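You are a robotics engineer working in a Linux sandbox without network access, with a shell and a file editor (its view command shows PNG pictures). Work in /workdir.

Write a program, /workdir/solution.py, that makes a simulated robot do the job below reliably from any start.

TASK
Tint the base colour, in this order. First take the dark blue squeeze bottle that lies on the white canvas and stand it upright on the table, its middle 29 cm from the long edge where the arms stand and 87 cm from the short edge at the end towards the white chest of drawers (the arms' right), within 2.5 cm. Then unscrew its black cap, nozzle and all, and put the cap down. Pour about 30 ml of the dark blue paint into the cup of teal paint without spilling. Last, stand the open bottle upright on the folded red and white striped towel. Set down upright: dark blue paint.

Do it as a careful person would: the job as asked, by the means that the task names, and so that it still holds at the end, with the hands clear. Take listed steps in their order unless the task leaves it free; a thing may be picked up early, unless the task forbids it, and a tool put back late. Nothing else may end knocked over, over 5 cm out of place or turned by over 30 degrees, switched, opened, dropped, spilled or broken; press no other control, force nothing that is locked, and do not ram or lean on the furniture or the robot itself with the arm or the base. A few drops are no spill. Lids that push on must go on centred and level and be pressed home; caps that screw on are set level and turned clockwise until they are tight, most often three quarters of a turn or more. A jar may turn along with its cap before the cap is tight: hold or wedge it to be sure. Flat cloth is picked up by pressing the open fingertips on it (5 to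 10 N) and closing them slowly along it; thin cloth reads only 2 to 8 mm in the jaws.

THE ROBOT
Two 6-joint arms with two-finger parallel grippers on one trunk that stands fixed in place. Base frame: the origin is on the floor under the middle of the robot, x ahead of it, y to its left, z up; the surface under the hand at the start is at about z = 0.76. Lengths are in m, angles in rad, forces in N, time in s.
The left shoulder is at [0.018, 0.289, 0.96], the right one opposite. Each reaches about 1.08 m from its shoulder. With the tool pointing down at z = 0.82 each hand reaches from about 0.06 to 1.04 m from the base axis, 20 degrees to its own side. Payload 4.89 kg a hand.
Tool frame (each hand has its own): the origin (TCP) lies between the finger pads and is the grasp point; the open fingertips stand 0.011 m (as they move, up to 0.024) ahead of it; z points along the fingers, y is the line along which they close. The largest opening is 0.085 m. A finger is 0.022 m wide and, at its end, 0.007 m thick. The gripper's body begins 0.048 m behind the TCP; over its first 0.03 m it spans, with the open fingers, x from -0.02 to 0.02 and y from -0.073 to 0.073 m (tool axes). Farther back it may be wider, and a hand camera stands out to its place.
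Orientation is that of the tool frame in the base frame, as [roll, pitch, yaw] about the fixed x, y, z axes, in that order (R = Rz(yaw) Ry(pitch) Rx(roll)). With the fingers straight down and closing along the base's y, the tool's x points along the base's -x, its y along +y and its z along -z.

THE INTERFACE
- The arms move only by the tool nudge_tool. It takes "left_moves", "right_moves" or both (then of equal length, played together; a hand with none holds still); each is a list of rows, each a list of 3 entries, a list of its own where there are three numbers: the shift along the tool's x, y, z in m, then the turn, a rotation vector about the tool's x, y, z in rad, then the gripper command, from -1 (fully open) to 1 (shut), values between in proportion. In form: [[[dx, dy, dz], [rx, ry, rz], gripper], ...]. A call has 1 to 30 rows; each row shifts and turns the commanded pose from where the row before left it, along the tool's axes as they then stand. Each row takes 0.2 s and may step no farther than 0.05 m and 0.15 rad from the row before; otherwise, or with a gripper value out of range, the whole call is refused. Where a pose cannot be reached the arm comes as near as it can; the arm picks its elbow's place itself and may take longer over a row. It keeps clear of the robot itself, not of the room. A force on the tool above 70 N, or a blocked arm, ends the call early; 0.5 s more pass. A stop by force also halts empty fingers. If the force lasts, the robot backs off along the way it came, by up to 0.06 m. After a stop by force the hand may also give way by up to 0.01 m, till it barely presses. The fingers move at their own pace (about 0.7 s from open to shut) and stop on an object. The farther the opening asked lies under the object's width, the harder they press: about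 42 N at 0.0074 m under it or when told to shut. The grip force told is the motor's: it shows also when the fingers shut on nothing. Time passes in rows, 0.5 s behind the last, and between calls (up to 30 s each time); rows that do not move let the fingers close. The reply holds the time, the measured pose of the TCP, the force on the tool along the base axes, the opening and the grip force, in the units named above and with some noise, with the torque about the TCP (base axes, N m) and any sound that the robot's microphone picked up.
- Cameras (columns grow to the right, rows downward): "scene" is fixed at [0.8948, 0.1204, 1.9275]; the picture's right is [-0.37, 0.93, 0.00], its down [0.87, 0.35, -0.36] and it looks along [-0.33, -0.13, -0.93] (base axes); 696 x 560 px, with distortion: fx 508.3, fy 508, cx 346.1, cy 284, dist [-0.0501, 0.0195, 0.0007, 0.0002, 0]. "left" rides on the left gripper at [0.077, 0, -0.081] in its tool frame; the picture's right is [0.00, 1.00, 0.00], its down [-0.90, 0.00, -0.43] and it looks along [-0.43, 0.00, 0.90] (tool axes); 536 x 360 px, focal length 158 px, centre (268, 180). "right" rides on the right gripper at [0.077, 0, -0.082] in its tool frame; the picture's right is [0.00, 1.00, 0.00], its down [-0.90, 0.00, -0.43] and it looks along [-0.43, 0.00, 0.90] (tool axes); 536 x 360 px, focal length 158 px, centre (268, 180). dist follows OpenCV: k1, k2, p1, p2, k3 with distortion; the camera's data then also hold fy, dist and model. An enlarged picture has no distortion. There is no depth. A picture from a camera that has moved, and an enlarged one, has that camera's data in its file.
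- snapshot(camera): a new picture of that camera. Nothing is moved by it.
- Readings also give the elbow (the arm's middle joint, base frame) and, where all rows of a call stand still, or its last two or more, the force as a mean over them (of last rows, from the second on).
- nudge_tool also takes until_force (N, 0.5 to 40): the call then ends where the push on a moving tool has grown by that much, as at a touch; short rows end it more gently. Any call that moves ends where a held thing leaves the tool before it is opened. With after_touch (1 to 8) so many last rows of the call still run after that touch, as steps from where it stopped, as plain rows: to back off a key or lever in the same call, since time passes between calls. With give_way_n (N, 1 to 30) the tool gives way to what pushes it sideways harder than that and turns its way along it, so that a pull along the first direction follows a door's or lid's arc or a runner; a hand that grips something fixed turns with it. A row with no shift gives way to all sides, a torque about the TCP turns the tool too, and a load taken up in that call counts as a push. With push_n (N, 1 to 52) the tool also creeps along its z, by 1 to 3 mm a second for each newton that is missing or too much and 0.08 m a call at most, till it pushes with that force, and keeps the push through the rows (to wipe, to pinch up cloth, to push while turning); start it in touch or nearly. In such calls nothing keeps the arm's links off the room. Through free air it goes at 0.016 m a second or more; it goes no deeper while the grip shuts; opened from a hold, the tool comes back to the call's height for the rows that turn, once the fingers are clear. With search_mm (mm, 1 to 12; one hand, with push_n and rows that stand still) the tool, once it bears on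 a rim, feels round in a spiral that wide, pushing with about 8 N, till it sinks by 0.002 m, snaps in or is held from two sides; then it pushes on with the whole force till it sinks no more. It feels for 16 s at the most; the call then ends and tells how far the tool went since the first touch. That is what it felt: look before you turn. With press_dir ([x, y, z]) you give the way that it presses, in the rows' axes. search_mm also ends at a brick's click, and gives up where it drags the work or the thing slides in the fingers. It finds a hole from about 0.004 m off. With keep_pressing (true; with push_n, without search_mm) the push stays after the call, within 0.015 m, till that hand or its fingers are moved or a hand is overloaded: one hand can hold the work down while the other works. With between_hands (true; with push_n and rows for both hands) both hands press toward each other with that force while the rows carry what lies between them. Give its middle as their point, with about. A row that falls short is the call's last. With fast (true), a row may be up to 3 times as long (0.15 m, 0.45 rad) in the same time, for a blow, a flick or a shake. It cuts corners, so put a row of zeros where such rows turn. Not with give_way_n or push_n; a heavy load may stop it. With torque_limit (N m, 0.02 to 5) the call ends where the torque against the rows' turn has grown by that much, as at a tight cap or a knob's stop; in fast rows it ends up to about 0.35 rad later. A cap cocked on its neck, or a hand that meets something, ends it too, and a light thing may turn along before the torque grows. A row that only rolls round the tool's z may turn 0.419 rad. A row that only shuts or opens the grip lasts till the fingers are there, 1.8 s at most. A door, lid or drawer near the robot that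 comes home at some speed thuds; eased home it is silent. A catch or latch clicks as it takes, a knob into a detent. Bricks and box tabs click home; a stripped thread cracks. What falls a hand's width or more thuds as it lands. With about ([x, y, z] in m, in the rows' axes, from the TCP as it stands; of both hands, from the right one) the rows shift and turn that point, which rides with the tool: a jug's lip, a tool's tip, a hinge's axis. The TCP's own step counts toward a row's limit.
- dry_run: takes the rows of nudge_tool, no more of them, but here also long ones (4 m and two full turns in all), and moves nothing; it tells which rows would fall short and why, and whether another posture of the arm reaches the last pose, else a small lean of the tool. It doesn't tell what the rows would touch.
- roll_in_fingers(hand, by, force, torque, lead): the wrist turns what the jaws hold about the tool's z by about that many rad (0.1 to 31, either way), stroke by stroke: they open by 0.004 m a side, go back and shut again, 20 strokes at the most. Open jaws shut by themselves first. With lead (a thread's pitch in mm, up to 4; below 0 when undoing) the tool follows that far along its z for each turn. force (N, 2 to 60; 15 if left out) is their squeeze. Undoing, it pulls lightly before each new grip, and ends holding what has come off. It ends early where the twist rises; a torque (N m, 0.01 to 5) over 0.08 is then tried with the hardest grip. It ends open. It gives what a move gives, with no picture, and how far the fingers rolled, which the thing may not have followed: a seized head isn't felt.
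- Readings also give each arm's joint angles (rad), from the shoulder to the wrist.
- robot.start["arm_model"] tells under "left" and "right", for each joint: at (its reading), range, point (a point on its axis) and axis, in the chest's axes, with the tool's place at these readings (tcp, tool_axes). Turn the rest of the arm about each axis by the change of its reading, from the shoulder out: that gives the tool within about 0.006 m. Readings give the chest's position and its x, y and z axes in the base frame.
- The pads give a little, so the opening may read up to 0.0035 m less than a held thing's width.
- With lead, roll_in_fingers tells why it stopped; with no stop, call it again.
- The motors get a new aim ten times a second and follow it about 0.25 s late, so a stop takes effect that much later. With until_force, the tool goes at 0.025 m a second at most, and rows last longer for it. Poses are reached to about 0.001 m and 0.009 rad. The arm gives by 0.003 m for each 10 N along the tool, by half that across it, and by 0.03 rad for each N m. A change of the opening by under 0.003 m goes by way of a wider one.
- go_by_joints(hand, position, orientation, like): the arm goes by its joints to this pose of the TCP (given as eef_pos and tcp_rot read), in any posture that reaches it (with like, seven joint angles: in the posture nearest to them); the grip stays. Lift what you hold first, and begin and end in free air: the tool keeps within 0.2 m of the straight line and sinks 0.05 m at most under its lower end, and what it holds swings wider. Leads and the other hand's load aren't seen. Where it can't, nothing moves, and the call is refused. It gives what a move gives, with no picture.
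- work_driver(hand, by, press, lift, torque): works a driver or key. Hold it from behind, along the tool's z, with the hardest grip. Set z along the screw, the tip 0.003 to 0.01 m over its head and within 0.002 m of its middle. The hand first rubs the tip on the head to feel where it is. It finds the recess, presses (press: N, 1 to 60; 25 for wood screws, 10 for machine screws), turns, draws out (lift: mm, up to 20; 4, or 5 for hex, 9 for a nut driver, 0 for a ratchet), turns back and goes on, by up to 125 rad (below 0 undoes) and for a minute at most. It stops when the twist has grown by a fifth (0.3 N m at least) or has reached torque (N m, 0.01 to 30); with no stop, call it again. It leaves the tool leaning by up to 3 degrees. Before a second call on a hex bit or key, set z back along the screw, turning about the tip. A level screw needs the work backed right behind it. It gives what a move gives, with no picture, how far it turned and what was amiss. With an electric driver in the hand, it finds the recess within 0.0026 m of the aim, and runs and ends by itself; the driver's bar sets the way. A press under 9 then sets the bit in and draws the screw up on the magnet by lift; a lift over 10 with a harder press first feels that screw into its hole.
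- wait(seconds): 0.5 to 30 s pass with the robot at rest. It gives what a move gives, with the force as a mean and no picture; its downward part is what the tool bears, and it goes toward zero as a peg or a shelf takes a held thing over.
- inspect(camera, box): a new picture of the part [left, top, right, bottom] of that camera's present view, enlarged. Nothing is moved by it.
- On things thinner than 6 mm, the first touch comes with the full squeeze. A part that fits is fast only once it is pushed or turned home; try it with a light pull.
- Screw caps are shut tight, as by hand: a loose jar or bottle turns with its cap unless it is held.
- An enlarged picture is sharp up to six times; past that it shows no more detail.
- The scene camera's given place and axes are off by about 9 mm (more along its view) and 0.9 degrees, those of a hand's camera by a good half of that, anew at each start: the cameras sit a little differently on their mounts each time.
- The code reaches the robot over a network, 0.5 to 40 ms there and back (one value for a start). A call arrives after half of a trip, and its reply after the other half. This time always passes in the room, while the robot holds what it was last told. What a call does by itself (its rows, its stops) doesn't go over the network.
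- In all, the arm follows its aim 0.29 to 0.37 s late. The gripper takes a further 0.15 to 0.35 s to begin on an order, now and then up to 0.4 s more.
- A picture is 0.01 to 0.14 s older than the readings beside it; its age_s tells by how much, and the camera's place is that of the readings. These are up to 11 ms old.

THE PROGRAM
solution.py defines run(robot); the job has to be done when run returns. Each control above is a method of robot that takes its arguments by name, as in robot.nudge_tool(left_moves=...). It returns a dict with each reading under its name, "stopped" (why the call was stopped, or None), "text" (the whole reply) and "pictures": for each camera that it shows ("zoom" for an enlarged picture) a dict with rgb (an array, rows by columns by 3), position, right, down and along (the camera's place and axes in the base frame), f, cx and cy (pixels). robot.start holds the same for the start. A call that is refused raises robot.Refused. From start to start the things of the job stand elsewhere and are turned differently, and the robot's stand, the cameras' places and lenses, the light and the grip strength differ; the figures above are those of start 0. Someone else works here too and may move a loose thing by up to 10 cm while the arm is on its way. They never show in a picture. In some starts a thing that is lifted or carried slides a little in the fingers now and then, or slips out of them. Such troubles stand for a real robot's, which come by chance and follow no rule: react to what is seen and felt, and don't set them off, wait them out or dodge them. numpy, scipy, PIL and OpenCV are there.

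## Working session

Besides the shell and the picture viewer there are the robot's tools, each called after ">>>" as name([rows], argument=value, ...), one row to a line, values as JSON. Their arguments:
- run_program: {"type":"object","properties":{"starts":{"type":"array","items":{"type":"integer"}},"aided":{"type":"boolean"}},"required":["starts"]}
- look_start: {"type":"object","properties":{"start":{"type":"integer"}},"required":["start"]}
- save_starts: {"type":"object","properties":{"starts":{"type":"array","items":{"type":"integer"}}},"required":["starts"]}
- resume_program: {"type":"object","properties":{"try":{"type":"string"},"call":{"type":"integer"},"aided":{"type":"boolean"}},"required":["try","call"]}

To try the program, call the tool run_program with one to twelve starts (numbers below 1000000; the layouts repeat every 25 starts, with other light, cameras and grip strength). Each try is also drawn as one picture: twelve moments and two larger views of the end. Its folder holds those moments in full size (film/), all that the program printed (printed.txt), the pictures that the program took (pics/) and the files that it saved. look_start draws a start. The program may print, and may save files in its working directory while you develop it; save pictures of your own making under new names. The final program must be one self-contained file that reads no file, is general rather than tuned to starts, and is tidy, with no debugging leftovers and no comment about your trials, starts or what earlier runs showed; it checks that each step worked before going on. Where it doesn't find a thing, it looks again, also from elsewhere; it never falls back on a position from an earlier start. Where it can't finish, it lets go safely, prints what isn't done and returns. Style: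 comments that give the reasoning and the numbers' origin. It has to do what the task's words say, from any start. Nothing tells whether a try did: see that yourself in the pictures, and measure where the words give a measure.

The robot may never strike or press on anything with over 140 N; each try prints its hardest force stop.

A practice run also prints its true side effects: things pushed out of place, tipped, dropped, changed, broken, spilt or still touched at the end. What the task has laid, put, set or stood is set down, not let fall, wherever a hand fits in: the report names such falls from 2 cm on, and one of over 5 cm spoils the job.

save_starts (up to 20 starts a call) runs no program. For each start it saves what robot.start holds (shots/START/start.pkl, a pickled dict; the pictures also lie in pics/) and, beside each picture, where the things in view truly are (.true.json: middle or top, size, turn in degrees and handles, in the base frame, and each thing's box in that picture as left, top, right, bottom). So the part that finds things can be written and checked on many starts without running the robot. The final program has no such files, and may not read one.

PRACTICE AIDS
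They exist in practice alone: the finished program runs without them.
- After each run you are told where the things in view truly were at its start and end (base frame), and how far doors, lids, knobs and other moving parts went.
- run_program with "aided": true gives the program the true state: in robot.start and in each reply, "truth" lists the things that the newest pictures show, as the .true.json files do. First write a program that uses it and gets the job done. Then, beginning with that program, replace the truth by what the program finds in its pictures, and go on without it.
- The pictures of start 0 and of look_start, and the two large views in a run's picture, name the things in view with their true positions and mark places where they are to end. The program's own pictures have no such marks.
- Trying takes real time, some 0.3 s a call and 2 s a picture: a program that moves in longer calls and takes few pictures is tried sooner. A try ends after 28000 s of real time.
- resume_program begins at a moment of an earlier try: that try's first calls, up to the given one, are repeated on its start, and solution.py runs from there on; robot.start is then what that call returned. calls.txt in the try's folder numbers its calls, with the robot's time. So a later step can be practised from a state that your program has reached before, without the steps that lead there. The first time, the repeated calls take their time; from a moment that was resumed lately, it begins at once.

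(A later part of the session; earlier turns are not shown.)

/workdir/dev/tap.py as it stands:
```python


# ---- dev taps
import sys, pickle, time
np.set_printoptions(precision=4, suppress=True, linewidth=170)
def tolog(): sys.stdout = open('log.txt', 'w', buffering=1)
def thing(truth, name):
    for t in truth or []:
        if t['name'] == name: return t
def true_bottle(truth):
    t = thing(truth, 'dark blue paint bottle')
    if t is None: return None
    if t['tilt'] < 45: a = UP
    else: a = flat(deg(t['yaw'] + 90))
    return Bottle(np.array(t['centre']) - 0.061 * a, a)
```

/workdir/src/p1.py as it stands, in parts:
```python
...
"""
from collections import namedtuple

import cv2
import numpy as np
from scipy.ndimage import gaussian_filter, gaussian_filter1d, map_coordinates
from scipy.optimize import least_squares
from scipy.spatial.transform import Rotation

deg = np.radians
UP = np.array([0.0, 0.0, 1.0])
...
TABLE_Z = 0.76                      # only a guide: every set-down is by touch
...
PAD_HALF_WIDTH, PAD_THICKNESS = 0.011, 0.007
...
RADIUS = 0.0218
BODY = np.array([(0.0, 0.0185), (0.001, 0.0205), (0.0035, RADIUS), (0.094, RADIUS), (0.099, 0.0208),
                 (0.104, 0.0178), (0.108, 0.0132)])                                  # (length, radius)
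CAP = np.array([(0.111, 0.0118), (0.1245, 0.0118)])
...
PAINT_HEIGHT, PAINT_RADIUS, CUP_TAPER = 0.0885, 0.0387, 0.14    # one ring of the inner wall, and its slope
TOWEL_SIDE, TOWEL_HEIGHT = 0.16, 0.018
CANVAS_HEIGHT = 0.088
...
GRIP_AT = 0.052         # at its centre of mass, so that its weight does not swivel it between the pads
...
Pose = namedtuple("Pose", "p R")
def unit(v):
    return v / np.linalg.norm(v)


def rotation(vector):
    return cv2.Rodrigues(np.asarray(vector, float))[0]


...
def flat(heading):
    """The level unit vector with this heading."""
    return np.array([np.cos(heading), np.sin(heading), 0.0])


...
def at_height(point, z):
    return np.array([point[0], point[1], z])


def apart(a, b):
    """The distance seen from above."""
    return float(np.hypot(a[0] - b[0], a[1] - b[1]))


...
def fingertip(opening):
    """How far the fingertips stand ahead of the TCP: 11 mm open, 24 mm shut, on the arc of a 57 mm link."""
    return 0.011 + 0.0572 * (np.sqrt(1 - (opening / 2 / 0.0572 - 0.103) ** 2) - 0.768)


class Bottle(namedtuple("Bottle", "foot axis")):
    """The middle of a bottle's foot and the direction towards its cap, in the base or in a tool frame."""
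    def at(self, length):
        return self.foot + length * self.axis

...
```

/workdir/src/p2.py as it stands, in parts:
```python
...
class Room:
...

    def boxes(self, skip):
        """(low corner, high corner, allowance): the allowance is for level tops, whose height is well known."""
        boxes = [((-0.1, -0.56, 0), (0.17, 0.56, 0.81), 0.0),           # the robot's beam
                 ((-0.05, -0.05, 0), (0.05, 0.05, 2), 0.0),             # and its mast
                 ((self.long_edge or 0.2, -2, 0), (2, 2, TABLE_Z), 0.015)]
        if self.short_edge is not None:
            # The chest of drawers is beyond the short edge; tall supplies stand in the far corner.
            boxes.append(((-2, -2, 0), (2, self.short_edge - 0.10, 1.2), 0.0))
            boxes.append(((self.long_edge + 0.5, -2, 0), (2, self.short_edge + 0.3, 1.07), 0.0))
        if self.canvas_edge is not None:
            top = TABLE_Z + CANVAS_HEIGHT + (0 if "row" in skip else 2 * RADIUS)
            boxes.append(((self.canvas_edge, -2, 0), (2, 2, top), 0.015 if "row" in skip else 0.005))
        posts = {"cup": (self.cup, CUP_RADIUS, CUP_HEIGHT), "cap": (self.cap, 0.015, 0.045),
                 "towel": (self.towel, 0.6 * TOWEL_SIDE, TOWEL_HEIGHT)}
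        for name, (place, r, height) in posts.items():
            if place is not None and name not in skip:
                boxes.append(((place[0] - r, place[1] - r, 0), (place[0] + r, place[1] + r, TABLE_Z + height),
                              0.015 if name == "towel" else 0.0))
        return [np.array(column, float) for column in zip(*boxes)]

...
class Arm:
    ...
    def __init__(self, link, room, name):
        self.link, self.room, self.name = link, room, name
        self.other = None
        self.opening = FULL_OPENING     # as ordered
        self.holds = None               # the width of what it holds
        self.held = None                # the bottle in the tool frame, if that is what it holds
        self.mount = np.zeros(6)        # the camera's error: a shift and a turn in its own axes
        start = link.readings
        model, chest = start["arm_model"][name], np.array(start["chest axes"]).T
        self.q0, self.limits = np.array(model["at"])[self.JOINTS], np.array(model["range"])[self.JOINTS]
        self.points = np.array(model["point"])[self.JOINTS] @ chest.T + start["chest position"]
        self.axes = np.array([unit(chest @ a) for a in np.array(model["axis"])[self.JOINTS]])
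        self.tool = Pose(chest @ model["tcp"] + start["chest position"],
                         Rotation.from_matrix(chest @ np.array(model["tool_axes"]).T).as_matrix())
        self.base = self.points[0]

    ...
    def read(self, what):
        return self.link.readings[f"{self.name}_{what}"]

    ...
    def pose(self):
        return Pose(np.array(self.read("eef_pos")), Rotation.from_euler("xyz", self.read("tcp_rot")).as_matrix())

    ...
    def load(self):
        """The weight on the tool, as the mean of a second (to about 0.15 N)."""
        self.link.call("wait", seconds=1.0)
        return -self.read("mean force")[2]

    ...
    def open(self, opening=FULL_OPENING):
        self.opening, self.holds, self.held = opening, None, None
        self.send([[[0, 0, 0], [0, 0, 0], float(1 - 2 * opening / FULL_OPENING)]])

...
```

View /workdir/dev/v.png

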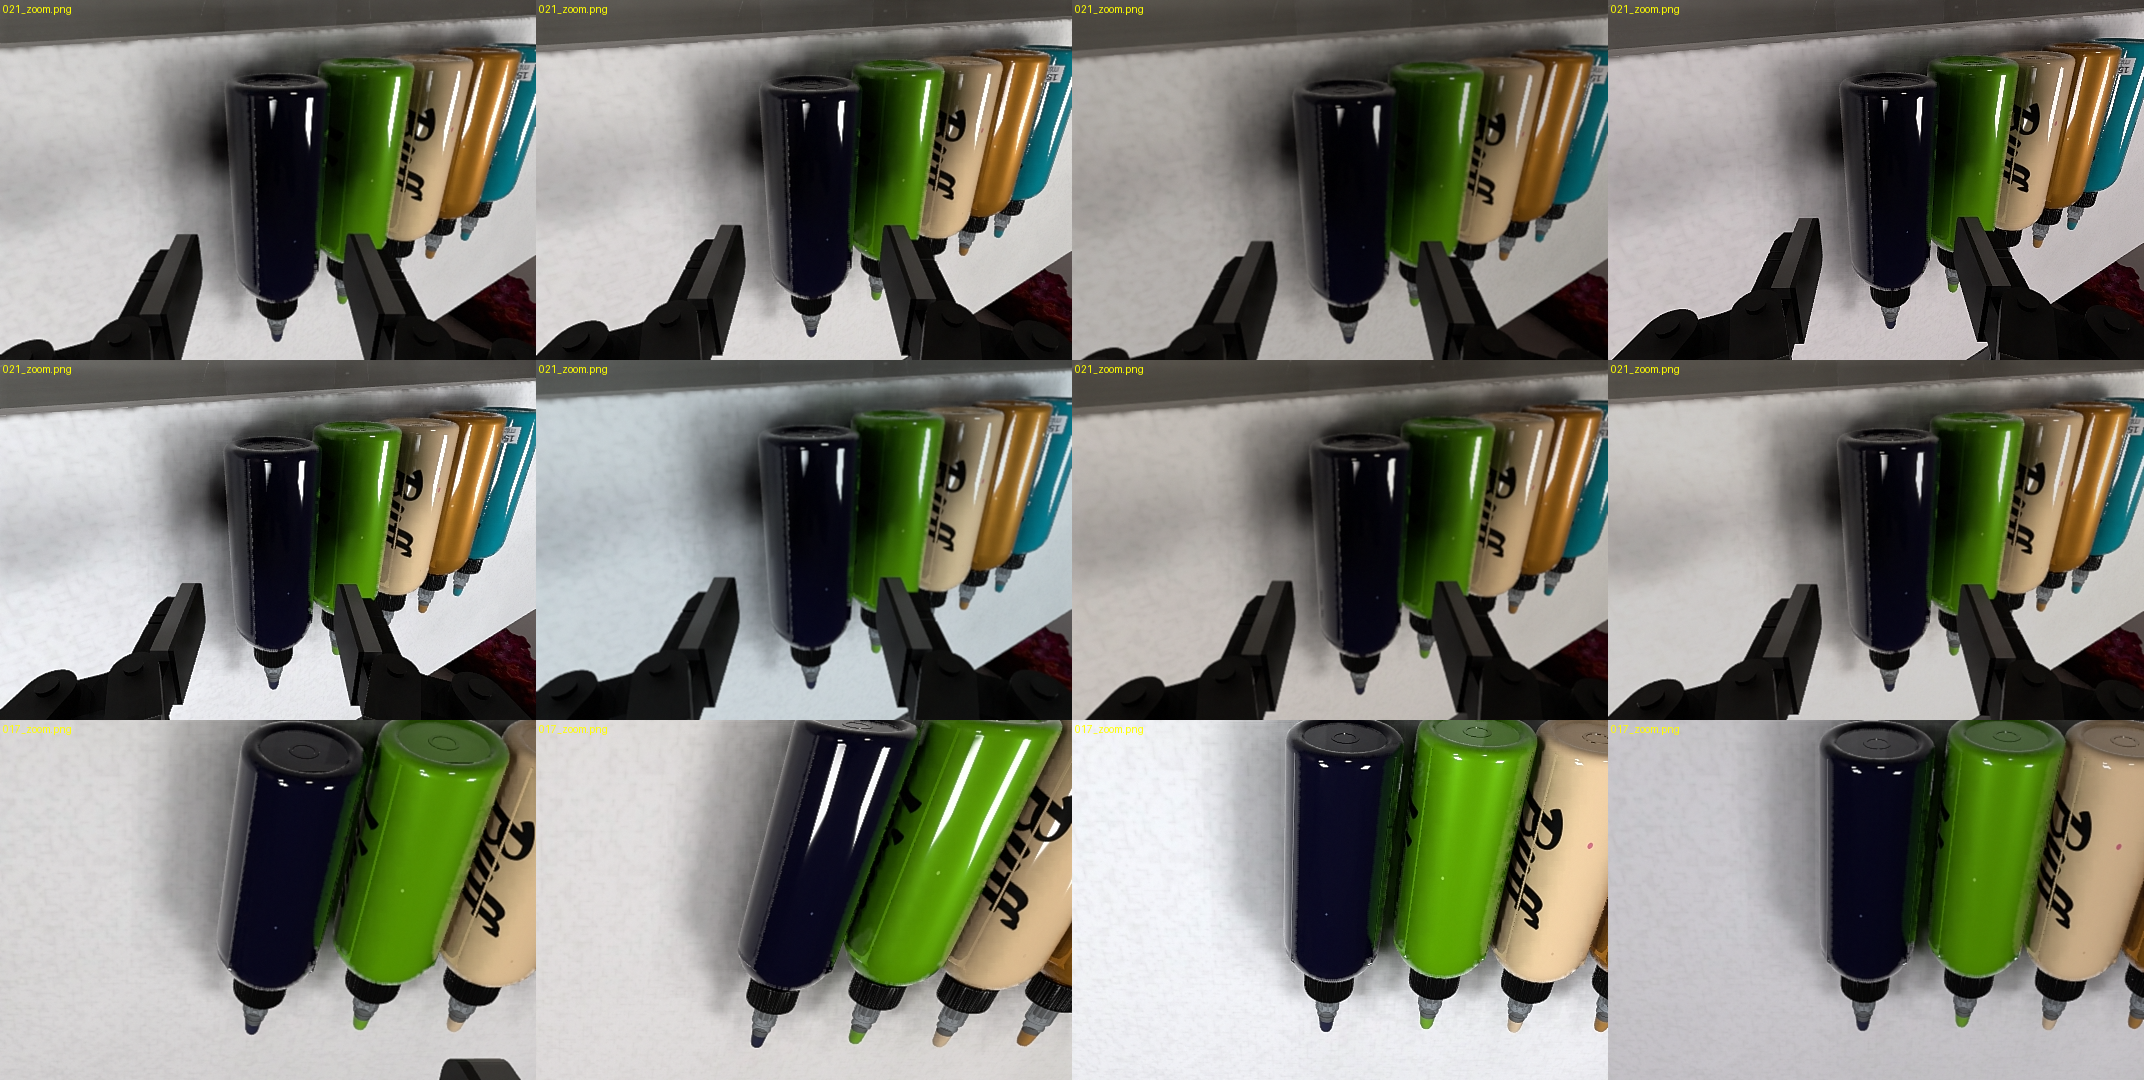

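```bash
cd /workdir && cat > src/p3.py <<'E'


# ======================================================================================== pictures

class View:
    """A picture without distortion, and the camera that took it."""

    def __init__(self, picture):
        self.rgb = np.asarray(picture["rgb"], np.float32)
        self.eye = np.asarray(picture["position"])
        self.axes = np.column_stack([picture[name] for name in ("right", "down", "along")])
        self.f, self.centre = picture["f"], np.array([picture["cx"], picture["cy"]]) - 0.5
        self.robot = np.full(self.rgb.shape[:2], np.inf, np.float32)    # how far away the robot is in a pixel

    def remounted(self, error):
        """The same picture from a camera that is shifted (in its own axes) and rolled by error."""
        view = copy(self)
        view.eye, view.axes = self.eye + self.axes @ error[:3], self.axes @ rotation(error[3] * UP)
        return view

    def project(self, points):
        local = (points - self.eye) @ self.axes
        return self.centre + self.f * local[..., :2] / np.maximum(local[..., 2:], 1e-3)

    def on_plane(self, pixel, z):
        ray = self.axes @ np.r_[(pixel - self.centre) / self.f, 1.0]
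        return self.eye + ray * (z - self.eye[2]) / min(ray[2], -1e-3)

    def cover(self, points):
        """The pixels that a convex thing covers."""
        mask = np.zeros(self.robot.shape, np.uint8)
        corners = cv2.convexHull(np.clip(self.project(points) * 8, -1e6, 1e6).round().astype(np.int32))
        return cv2.fillConvexPoly(mask, corners, 1, shift=3) > 0

    def hide(self, balls):
        for ball in sorted(balls, key=lambda ball: -np.linalg.norm(ball[:3] - self.eye)):
            distance, depth = np.linalg.norm(ball[:3] - self.eye), (ball[:3] - self.eye) @ self.axes[:, 2]
            if depth > max(ball[3], 0.3 * distance):
                u, v = self.project(ball[:3]).round().astype(int).tolist()
                cv2.circle(self.robot, (u, v), int(self.f * ball[3] * distance / depth ** 2), float(distance), -1)

    def open_to(self, point):
        """The pixels in which no part of the robot is nearer than the point."""
        return self.robot > np.linalg.norm(point - self.eye)

    def colours(self):
        """Red, green and blue as shares of the grey table's or the canvas's, which make up the brighter
        half of every view: that takes out the exposure and the colour cast."""
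        rgb = cv2.GaussianBlur(self.rgb, (0, 0), 0.8)
        free = rgb[np.isinf(self.robot) & (rgb.max(axis=2) < 250)]
        if len(free) < 100:
            free = rgb.reshape(-1, 3)
        darkest = free.min(axis=1)
        return np.moveaxis(rgb / (np.median(free[darkest >= np.median(darkest)], axis=0) + 1), 2, 0)

    def from_above(self, image, z, xs, ys):
        """An image laid out on a level plane, rows along x; NaN where the plane is not seen."""
        points = np.stack(np.broadcast_arrays(xs[:, None], ys[None, :], z), axis=-1)
        return sample(np.where(np.isinf(self.robot), image, np.nan), self.project(points))


def sample(image, pixels):
    return map_coordinates(image.astype(np.float32), [pixels[..., 1], pixels[..., 0]], order=1, cval=np.nan)


def rings(origin, axis, profile):
    """Points on a turned shape with this profile of (length, radius)."""
    u = unit(np.cross(axis, np.eye(3)[np.argmin(np.abs(axis))]))
    angles = np.linspace(0, 2 * np.pi, 40, endpoint=False)[:, None]
    circle = np.cos(angles) * u + np.sin(angles) * np.cross(axis, u)
    return np.vstack([origin + length * axis + radius * circle for length, radius in profile])


def blobs(mask, least):
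    """The connected parts of a mask with at least so many pixels, the six largest first."""
    count, labels, stats, _ = cv2.connectedComponentsWithStats(mask.astype(np.uint8))
    order = 1 + np.argsort(-stats[1:, cv2.CC_STAT_AREA])[:6]
    return [labels == k for k in order if stats[k, cv2.CC_STAT_AREA] >= least]


def closed(mask, width):
    """A mask with its gaps filled up to this width in pixels."""
    disc = cv2.getStructuringElement(cv2.MORPH_ELLIPSE, (int(width) | 1,) * 2)
    return cv2.morphologyEx(mask.astype(np.uint8), cv2.MORPH_CLOSE, disc) > 0


def middle_of(mask):
    moments = cv2.moments(mask.astype(np.uint8), binaryImage=True)
    return np.array([moments["m10"], moments["m01"]]) / max(moments["m00"], 1)


def align(view, blob, points):
    """Shifts a convex thing along the table till it covers the blob. Returns how well they match (the
    pixels they share, over those of either) and the shift."""
    z = points[:, 2].mean()
    aim = view.on_plane(middle_of(blob), z)
    shift, seen = aim - points.mean(axis=0), view.open_to(aim)
    for _ in range(4):
        cover = view.cover(points + shift) & seen
        if not cover.any():
            return 0.0, shift
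        shift = shift + aim - view.on_plane(middle_of(cover), z)
    return (cover & blob).sum() / (cover | blob).sum(), shift


def fit_outline(view, parts, span, seen):
    """Finds the numbers x, within the span about zero, for which the outline of parts(x), a list of the
    pixels of convex parts, lies on edges of the picture. All of a grid of x is tried, finer each round.
    Faint edges count nearly as much as strong ones, because the glossy bottle mirrors its surroundings
    at its outline and has its strongest edge some mm inside. Returns x and the mean edge score, 0 to 1."""
    image = np.log(cv2.GaussianBlur(view.rgb, (0, 0), 0.8) + 20)
    x, span = np.zeros(len(span)), np.array(span, float)
    steps = 15 if len(x) < 4 else 9
    grid = np.stack(np.meshgrid(*[np.linspace(-1, 1, steps)] * len(x)), axis=-1).reshape(-1, len(x))
    for _ in range(4):
        now, moved = parts(x), [parts(x + 0.1 * change) for change in np.diag(span)]
        hulls = [cv2.convexHull(part.astype(np.float32), returnPoints=False).ravel() for part in now]
        points, normals, rates = [], [], []
        for k, (part, hull) in enumerate(zip(now, hulls)):
            hull = np.r_[hull, hull[0]]
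            way = np.r_[0, np.cumsum(np.linalg.norm(np.diff(part[hull], axis=0), axis=1))]
            spots = np.arange(0, way[-1], max(3.0, way[-1] / 300))

            def along(pixels, spots=spots):
                return np.column_stack([np.interp(spots, way, c, period=way[-1]) for c in pixels[hull].T])

            here, tangent = along(part), along(part, spots + 1) - along(part, spots - 1)
            normal = tangent[:, ::-1] * (1, -1) / np.linalg.norm(tangent, axis=1, keepdims=True)
            keep = sample(seen, here) > 0.5
            for other in set(range(len(now))) - {k}:
                polygon = now[other][hulls[other]].astype(np.float32)
                keep &= [cv2.pointPolygonTest(polygon, tuple(p), False) < 0 for p in here.tolist()]
            points.append(here[keep])
            normals.append(normal[keep])
            rates.append(np.column_stack([10 * ((along(m[k]) - here) * normal).sum(axis=1) for m in moved])[keep])
        points, normals, rates = np.vstack(points), np.vstack(normals), np.vstack(rates)
        if len(points) < 20:
            return x, 0.0
        reach = int(min(np.abs(rates).sum(axis=1).max(), 120)) + 4
        across = points[:, None] + np.arange(-reach, reach + 1)[:, None] * normals[:, None]
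        sideways = 1.5 * normals[:, None, ::-1] * (1, -1)
        profiles = np.stack([sum(sample(image[..., c], across + k * sideways) for k in (-1, 0, 1)) / 3
                             for c in range(3)], axis=-1)
        rise = np.nan_to_num(np.gradient(profiles, axis=1))
        # 4 % a pixel is well above the grain; an edge that is darker outside counts half.
        edges = np.tanh(np.linalg.norm(rise, axis=2) / 0.07) * np.where(rise.sum(axis=2) > 0, 1.0, 0.5)
        edges *= np.nan_to_num(sample(seen, across))
        edges = gaussian_filter1d(edges, max(0.5, np.abs(rates).mean(axis=0).max() / steps), axis=1)
        offsets = np.clip(reach + grid @ rates.T, 0, 2 * reach - 0.01)
        whole, rows = offsets.astype(int), np.arange(len(points))
        scores = (edges[rows, whole] * (whole + 1 - offsets) + edges[rows, whole + 1] * (offsets - whole)).mean(axis=1)
        x = x + span * grid[scores.argmax()]
        span = span * (0.35 if len(x) < 4 else 0.45)
    return x, float(scores.max())


def pad_corners(gap, side):
    """A finger's pad in the tool frame: 37.5 mm long, the corners at its tip rounded by 3 mm."""
    tip = fingertip(gap)
    face = [(sign * (PAD_HALF_WIDTH - 0.003 * (1 - np.cos(a))), tip - 0.003 * (1 - np.sin(a)))
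            for a in np.linspace(0, np.pi / 2, 5) for sign in (-1, 1)]
    face += [(-PAD_HALF_WIDTH, tip - 0.0375), (PAD_HALF_WIDTH, tip - 0.0375)]
    return np.array([(x, side * (gap / 2 + y), z) for x, z in face for y in (0, PAD_THICKNESS)])


def gripper_parts(gap):
    """Convex parts in the tool frame that cover the gripper as its own camera sees it, with 1.5 mm to spare."""
    def slab(half_width, y0, y1, z):
        return [(x, y, z) for x in (-half_width, half_width) for y in (y0, y1)]

    tip, y = fingertip(gap), gap / 2
    finger = [slab(0.0125, y - 0.0015, y + 0.0085, tip + 0.0015) + slab(0.0125, y - 0.0015, y + 0.016, tip - 0.008) +
              slab(0.0125, y - 0.0015, y + 0.018, tip - 0.04),
              slab(0.016, y - 0.002, y + 0.036, tip - 0.036) + slab(0.022, 0.0, 0.078, -0.075)]
    palm = slab(0.02, -0.025, 0.025, -0.046) + slab(0.04, -0.04, 0.04, -0.075)
    return [np.array(part) * (1, side, 1) for part in finger for side in (-1, 1)] + [np.array(palm)]


def find_mount(view, pose, gap):
    """How a hand's camera really sits, from where it shows the finger pads, or None."""
    pads = [pad_corners(gap, side) @ pose.R.T + pose.p for side in (-1, 1)]
    error, score = fit_outline(view, lambda x: [view.remounted(x).project(pad) for pad in pads],
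                               (0.012, 0.012, 0.012, deg(1.5)), np.ones(view.robot.shape))
    return error, score


def find_step(view, image, z, xs, ys, axis):
    """Where an image, laid out on a plane, rises most along x (axis 0) or y (axis 1), and by how much."""
    above = np.ma.masked_invalid(view.from_above(image, z, xs, ys))
    profile = np.ma.median(above, axis=1 - axis).filled(np.nan)
    rise = np.nan_to_num(profile[4:] - profile[:-4])
    k = rise.argmax()
    near = slice(max(k - 3, 0), k + 4)
    weights = np.maximum(rise[near], 0) ** 2 + 1e-9
    return float(np.average((xs, ys)[axis][2:-2][near], weights=weights)), float(rise[k])


def find_table_edge(view, xs, ys, axis):
    """The brown floor has a third of the table's blue; a glare on the table has only 1.5 times as much."""
    place, rise = find_step(view, np.log(view.colours()[2] + 0.05), TABLE_Z, xs, ys, axis)
    return place if rise > 0.5 else None


def find_canvas_edge(view, xs, ys):
    """The canvas's top is the brightest thing; before it come its shadow and its duller front."""
    place, rise = find_step(view, view.colours().mean(axis=0) ** 2, TABLE_Z + CANVAS_HEIGHT, xs, ys, 0)
    return place if rise > 0.2 else None


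def find_cup(view, room):
    """The cup is clear, so what shows is the teal paint in it. The teal bottle has another shape."""
    red, green, blue = view.colours()
    teal = (np.minimum(green, blue) - red > 0.3 * green) & (green > 0.2) & (blue < 1.2 * green)
    teal &= np.isinf(view.robot)
    paint = rings(TABLE_Z * UP, UP, [(0.003, PAINT_RADIUS - CUP_TAPER * PAINT_HEIGHT), (PAINT_HEIGHT, PAINT_RADIUS)])
    scale = view.f / max(view.eye[2] - TABLE_Z, 0.25)               # pixels a metre
    found = []
    for blob in blobs(closed(teal, 0.008 * scale), 0.0005 * scale ** 2):
        match, shift = align(view, blob, paint)
        if match > 0.6 and room.on_table(shift):
            found.append((match, at_height(shift, TABLE_Z)))
    return max(found, key=lambda option: option[0]) if found else None


def find_towel(view, room):
    """Its red stripes, 36 mm apart, are merged; a disc of the towel's area is then slid over them."""
    red, green, blue = view.colours()
    stripes = (red - np.maximum(green, blue) > 0.3 * red) & (green - blue < 0.15 * red) & (red > 0.3)
    cell = 0.004
    xs, ys = room.long_edge + np.arange(-0.1, 0.55, cell), room.short_edge + np.arange(0.0, 1.8, cell)
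    above = view.from_above(stripes, TABLE_Z + TOWEL_HEIGHT, xs, ys)
    towel = closed(above > 0.5, 0.05 / cell)
    disc = cv2.getStructuringElement(cv2.MORPH_ELLIPSE, (int(1.1 * TOWEL_SIDE / cell) | 1,) * 2).astype(np.float32)
    votes = np.where(towel, 1.0, np.where(np.isnan(above), 0.0, -1.0))
    score = cv2.filter2D(votes, -1, disc / disc.sum(), borderType=cv2.BORDER_CONSTANT)
    if score.max() < 0.3:
        return None
    i, j = np.nonzero(score > score.max() - 0.03)
    return float(score.max()), np.array([xs[i].mean(), ys[j].mean(), TABLE_Z])


def navy_blobs(view):
    """Dark blue patches, with the highlights in them filled."""
    red, green, blue = view.colours()
    navy = (blue - np.maximum(red, green) > 0.22 * blue + 0.01) & (blue < 0.55) & np.isinf(view.robot)
    scale = view.f / max(view.eye[2] - TABLE_Z, 0.25)
    return blobs(closed(navy, 0.01 * scale), 0.0003 * scale ** 2)


def guess_bottles(view, blob, room):
    """The ways in which the bottle could stand or lie that match a dark blue patch, the best first."""
    core = BODY - (0, 0.004)            # its rim mirrors the surroundings and does not look blue
    guesses = []
    for support in (TABLE_Z, TABLE_Z + TOWEL_HEIGHT, TABLE_Z + CANVAS_HEIGHT):
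        for axis in [UP] + [flat(heading) for heading in deg(np.arange(0, 360, 15))]:
            foot = UP * (support + RADIUS * (1 - axis[2]))
            match, shift = align(view, blob, rings(foot, axis, core))
            bottle = Bottle(foot + shift, axis)
            if match > 0.4 and room.support(bottle.at(GRIP_AT)) == support:
                guesses.append((match, bottle))
    return sorted(guesses, key=lambda guess: -guess[0])


def fit_bottle(view, moved, span, capped=True):
    """Fits the outline of the bottle moved(x). Returns it and the edge score."""
    def parts(x):
        return [view.project(rings(*moved(x), profile)) for profile in ((BODY, CAP) if capped else (BODY,))]

    x, score = fit_outline(view, parts, span, view.open_to(moved(np.zeros(len(span))).at(GRIP_AT)))
    return moved(x), score


def fit_resting(view, guess, reach=0.012, capped=True):
    """Fits a bottle that stands or lies near the guess, on the same support."""
    def moved(x):
        axis = guess.axis if guess.stands else rotation(x[2] * UP) @ guess.axis
        return Bottle(guess.at(GRIP_AT) + (x[0], x[1], 0) - GRIP_AT * axis, axis)

    return fit_bottle(view, moved, (reach, reach) if guess.stands else (reach, reach, reach / 0.06), capped)
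E
python3 - <<'E'
import re
s=open('/workdir/src/p1.py').read()
s=s.replace("from collections import namedtuple\n","from collections import namedtuple\nfrom copy import copy\n").replace("from scipy.optimize import least_squares\n","")
open('/workdir/src/p1.py','w').write(s)
s=open('/workdir/src/p2.py').read()
s=s.replace('''    def boxes(self, skip):''','''    def on_table(self, point):
        """Whether a point is over the free strip of the table, between its long edge and the canvas."""
        return self.long_edge < point[0] < (self.canvas_edge or 2) and 0 < point[1] - self.short_edge < 2

    def support(self, point):
        """The height of what is under a point, or None off the table."""
        if self.canvas_edge is not None and 0 <= point[0] - self.canvas_edge < 0.35:
            return TABLE_Z + CANVAS_HEIGHT
        if self.towel is not None and apart(point, self.towel) < 0.55 * TOWEL_SIDE:
            return TABLE_Z + TOWEL_HEIGHT
        return TABLE_Z if self.on_table(point) else None

    def boxes(self, skip):''')
s=s.replace("self.mount = np.zeros(6)        # the camera's error: a shift and a turn in its own axes","self.mount = np.zeros(4)        # the camera's error: a shift in its own axes, and a roll")
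open('/workdir/src/p2.py','w').write(s)
E
cat > dev/off.py <<'E'
import glob,sys,pickle,time
for p in('p1','p2','p3'): exec(open(f'/workdir/src/{p}.py').read())
exec(open('/workdir/dev/tap.py').read())
def pose_of(read,h): return Pose(np.array(read[h+'_eef_pos']),Rotation.from_euler('xyz',read[h+'_tcp_rot']).as_matrix())
def mkview(e,h,mount):
    v=View(e['pic']).remounted(mount); P=pose_of(e['read'],h)
    for part in gripper_parts(e['read'][h+'_finger_gap']): v.robot[v.cover(part@P.R.T+P.p)]=0
    return v
def draw(v,parts,col=(0,255,0),im=None,k=1):
    im=np.ascontiguousarray(v.rgb.clip(0,255).astype(np.uint8)) if im is None else im
    for p in parts: cv2.polylines(im,[cv2.convexHull((v.project(p)*16).round().astype(np.int32))],True,col,1,cv2.LINE_AA,4)
    return im
def save(ims,cols,name='/workdir/dev/v.png'):
    h=max(i.shape[0] for i in ims); w=max(i.shape[1] for i in ims)
    ims=[np.pad(i,((0,h-i.shape[0]),(0,w-i.shape[1]),(0,0))) for i in ims]; ims+=[0*ims[0]]*(-len(ims)%cols)
    cv2.imwrite(name,np.vstack([np.hstack(ims[i:i+cols]) for i in range(0,len(ims),cols)])[...,::-1])
E
cat > dev/t1.py <<'E'
exec(open('/workdir/dev/off.py').read())
ims=[];M={}
for n in range(2,14):
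    d=pickle.load(open(f'runs/013_start{n}/data.pkl','rb'))
    for h in('left','right'):
        e=d[h+'_fing']; v=View(e['pic']); P=pose_of(e['read'],h); g=e['read'][h+'_finger_gap']; t=time.time()
        m,s=find_mount(v,P,g); M[n,h]=m; print(n,h,(m[:3]*1000).round(1),np.degrees(m[3]).round(2),round(s,2),round(time.time()-t,2))
        if n<5: ims.append(draw(v.remounted(m),[pad_corners(g,k)@P.R.T+P.p for k in(-1,1)]))
    if n<3:
        for k in('right_B','prefull','pre'):
            v=mkview(d[k],'right',m); im=v.rgb.copy(); im[...,0]+=70*(v.robot==0); ims.append(im.clip(0,255).astype(np.uint8))
print(np.mean(list(M.values()),0),np.std(list(M.values()),0)); pickle.dump(M,open('dev/M.pkl','wb'))
save(ims,3)
E
python3 dev/t1.py
```

```text
2 left [ 3.  -6.3  2.1] 0.33 0.75 0.2
2 right [ 0.6 -1.4  5.4] 0.03 0.77 0.15
3 left [-0.3  3.8  2.7] 0.24 0.73 0.15
3 right [ 0.6  0.  -1.2] -0.68 0.68 0.15
4 left [ 3.  -0.9 -7.4] 0.07 0.67 0.13
4 right [ 2.7 -3.9  3. ] 0.71 0.74 0.15
5 left [ 6.  -3.   8.4] -0.3 0.77 0.14
5 right [-3.   1.  -5.6] -0.67 0.65 0.14
6 left [ 2.7 -0.9 -4. ] 0.84 0.66 0.14
6 right [ 2.7  0.  -6.9] -0.4 0.69 0.14
7 left [-0.3  6.   4.6] -0.14 0.78 0.15
7 right [2.4 3.5 1.2] 0.72 0.66 0.14
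8 left [-3.  -4.6 -7.7] -0.62 0.67 0.14
8 right [-3.6 -1.3  0.4] 0.31 0.69 0.14
9 left [-2.4  3.  -4.6] 0.23 0.66 0.15
9 right [-0.6  1.6  0.1] 0.45 0.76 0.15
10 left [-0.3  4.4  7.6] 0.44 0.77 0.14
10 right [  4.1  -0.6 -15.3] 0.46 0.66 0.14
11 left [-3.   0.3 -2.5] -0.28 0.71 0.14
11 right [-7.4  0.6 -1.8] -0.28 0.72 0.13
12 left [-3.  -2.   8.4] -0.08 0.77 0.14
12 right [0.  7.5 1.9] 0.27 0.46 0.16
13 left [ 0.  -2.  -2.7] 0.07 0.71 0.14
13 right [-0.6 -3.   0. ] 0.31 0.72 0.15
[ 0.      0.0001 -0.0006  0.0015] [0.003  0.0033 0.0056 0.0075]
```

View /workdir/dev/v.png

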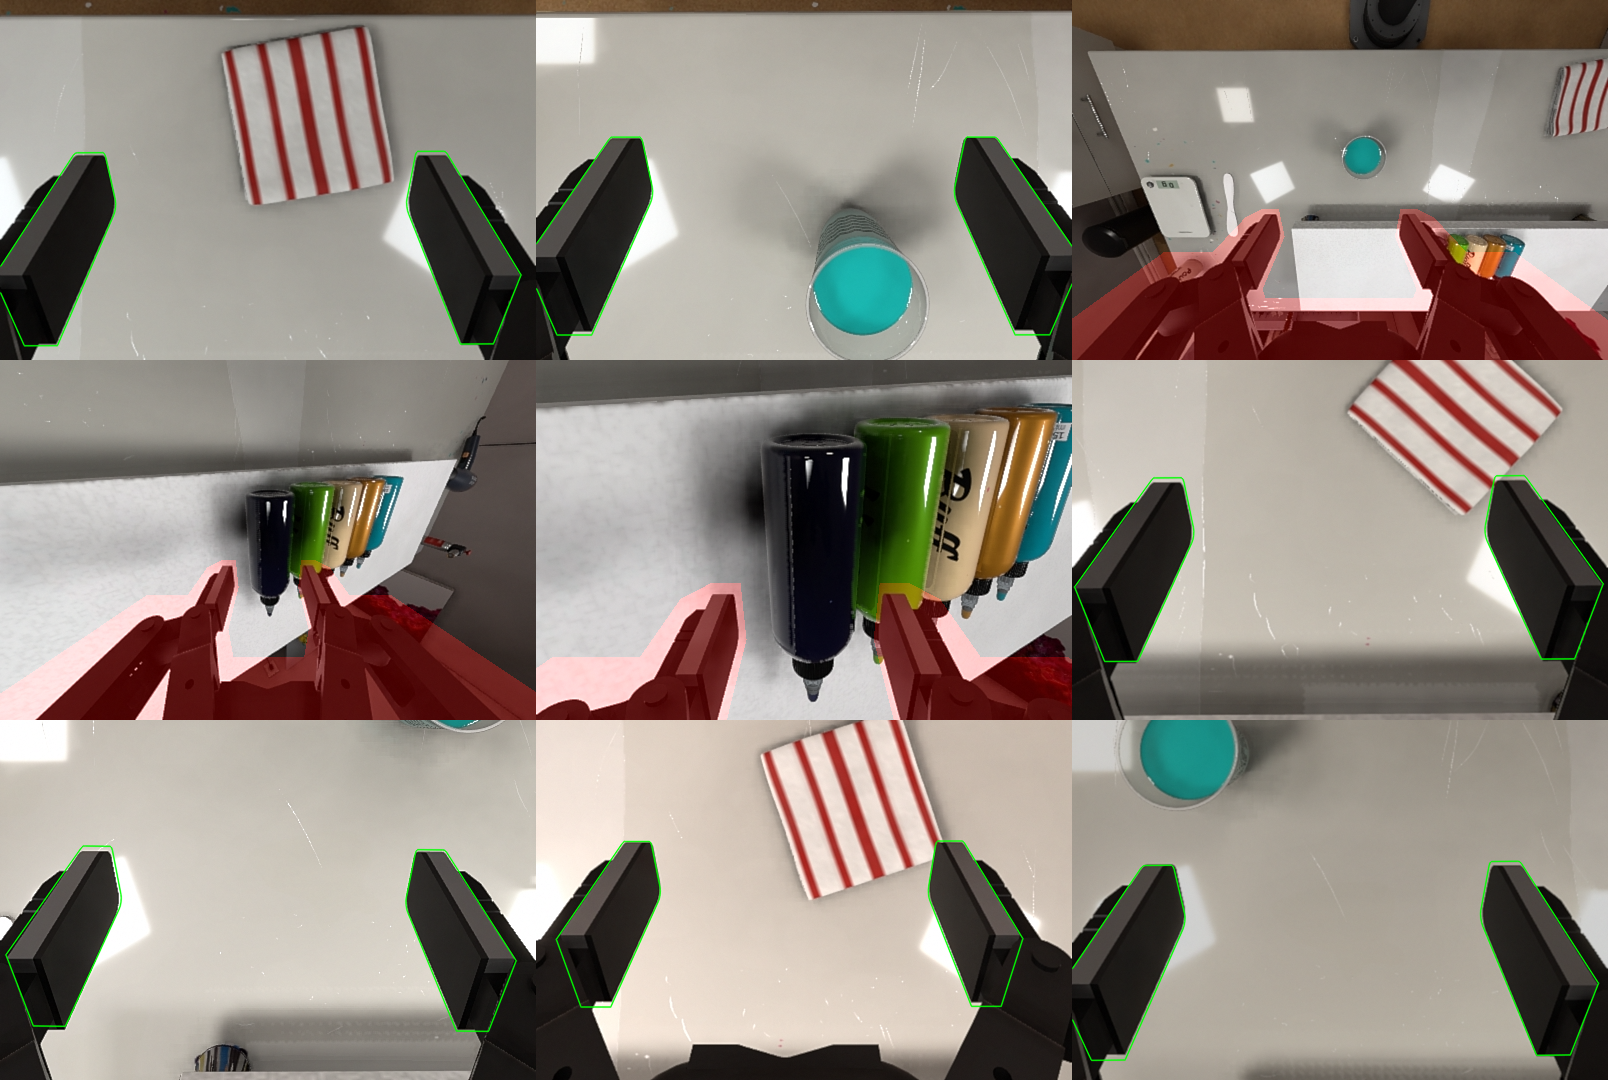

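```bash
cd /workdir && python3 - <<'E'
s=open('/workdir/src/p3.py').read()
s=s.replace("image = np.log(cv2.GaussianBlur(view.rgb, (0, 0), 0.8) + 20)","image = cv2.GaussianBlur(view.rgb, (0, 0), 0.8)")
s=s.replace('''        rise = np.nan_to_num(np.gradient(profiles, axis=1))
        # 4 % a pixel is well above the grain; an edge that is darker outside counts half.
        edges = np.tanh(np.linalg.norm(rise, axis=2) / 0.07) * np.where(rise.sum(axis=2) > 0, 1.0, 0.5)
''','''        rise = np.nan_to_num(np.gradient(profiles, axis=1))
        steep = np.linalg.norm(rise, axis=2)
        # Each edge is measured against the steepest slope near it, and against the grain, which is about
        # 3 % of the brightness. One that is darker outside counts half.
        grain = 0.03 * (np.nan_to_num(profiles).mean(axis=2) + 40)
        edges = steep ** 2 / (maximum_filter1d(steep, 5, axis=1) ** 2 + grain ** 2)
        edges *= np.where(rise.sum(axis=2) > 0, 1.0, 0.5)
''')
s=s.replace("(0.012, 0.012, 0.012, deg(1.5))","(0.012, 0.012, 0.02, deg(1.5))")
s=s.replace("steps = 15 if len(x) < 4 else 9","steps = 15 if len(x) < 4 else 11").replace("span = span * (0.35 if len(x) < 4 else 0.45)","span = span * 0.4").replace("for _ in range(4):\n        now","for _ in range(5):\n        now")
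open('/workdir/src/p3.py','w').write(s)
s=open('/workdir/src/p1.py').read()
s=s.replace("gaussian_filter, gaussian_filter1d, map_coordinates","gaussian_filter1d, map_coordinates, maximum_filter1d")
open('/workdir/src/p1.py','w').write(s)
E
cat > dev/t2.py <<'E'
exec(open('/workdir/dev/off.py').read())
from scipy.optimize import least_squares
# bundle: pad shape + 6-dof mounts from sub-pixel silhouette points
D=[]
for n in range(2,14):
    d=pickle.load(open(f'runs/013_start{n}/data.pkl','rb'))
    for h in('left','right'):
        e=d[h+'_fing']; v=View(e['pic']); P=pose_of(e['read'],h); g=e['read'][h+'_finger_gap']
        m,s=find_mount(v,P,g); D.append((n,h,v,P,g,m,s)); print(n,h,(m[:3]*1000).round(1),np.degrees(m[3]).round(2),round(s,2))
ims=[]
for n,h,v,P,g,m,s in [D[i] for i in (1,5,16,17)]:
    w=v.remounted(m)
    for k in(-1,1):
        uv=w.project(pad_corners(g,k)@P.R.T+P.p); u0,v0=int(uv[:,0].max()-110 if k<0 else uv[:,0].min()-10),int(uv[:,1].min()-10); u0=max(u0,0)
        im=cv2.resize((255*(v.rgb[v0:v0+200,u0:u0+120]/255)**0.7).astype(np.uint8),None,fx=3,fy=3,interpolation=cv2.INTER_CUBIC)
        cv2.polylines(im,[cv2.convexHull((((uv-[u0,v0]+.5)*3-.5)*16).round().astype(np.int32))],True,(0,255,0),1,cv2.LINE_AA,4); ims.append(im)
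save(ims[:4],4)
E
python3 dev/t2.py
```

```text
2 left [ 3.  -6.6  3. ] 0.36 0.44
2 right [ 1.3 -1.1  5.9] 0.61 0.48
3 left [0.2 4.1 3. ] 0.7 0.43
3 right [ 1.   0.  -1.2] -0.17 0.43
4 left [ 2.8 -1.  -7. ] -0.18 0.41
4 right [ 1.8 -3.9  3.4] -0.24 0.49
5 left [ 6.5 -2.5  7.5] 0.04 0.49
5 right [-3.   1.1 -5.6] -0.84 0.4
6 left [ 4.5 -3.1 -8.8] -0.07 0.43
6 right [ 5.7  2.3 -9.5] 2.07 0.37
7 left [-0.3  6.5  5.2] -0.3 0.48
7 right [1.6 2.8 2. ] -0.15 0.41
8 left [-2.  -5.5 -6. ] 0.24 0.45
8 right [-5.  -0.3 -0.6] -0.77 0.43
9 left [-2.2  2.9 -4.2] 0.48 0.44
9 right [-0.2  2.  -0.3] 0.73 0.43
10 left [-0.4  4.3  8. ] 0.26 0.49
10 right [  3.7  -0.5 -15.4] 0.1 0.46
11 left [-2.8  0.1 -1.5] -0.04 0.42
11 right [-6.7  0.4 -1.4] 0.17 0.49
12 left [-3.8 -1.6  9.1] -0.71 0.44
12 right [-1.  10.2 -4.8] -0.44 0.41
13 left [ 0.  -2.8 -1. ] 0.0 0.4
13 right [ 1.  -2.4 -1.6] 1.69 0.39
```

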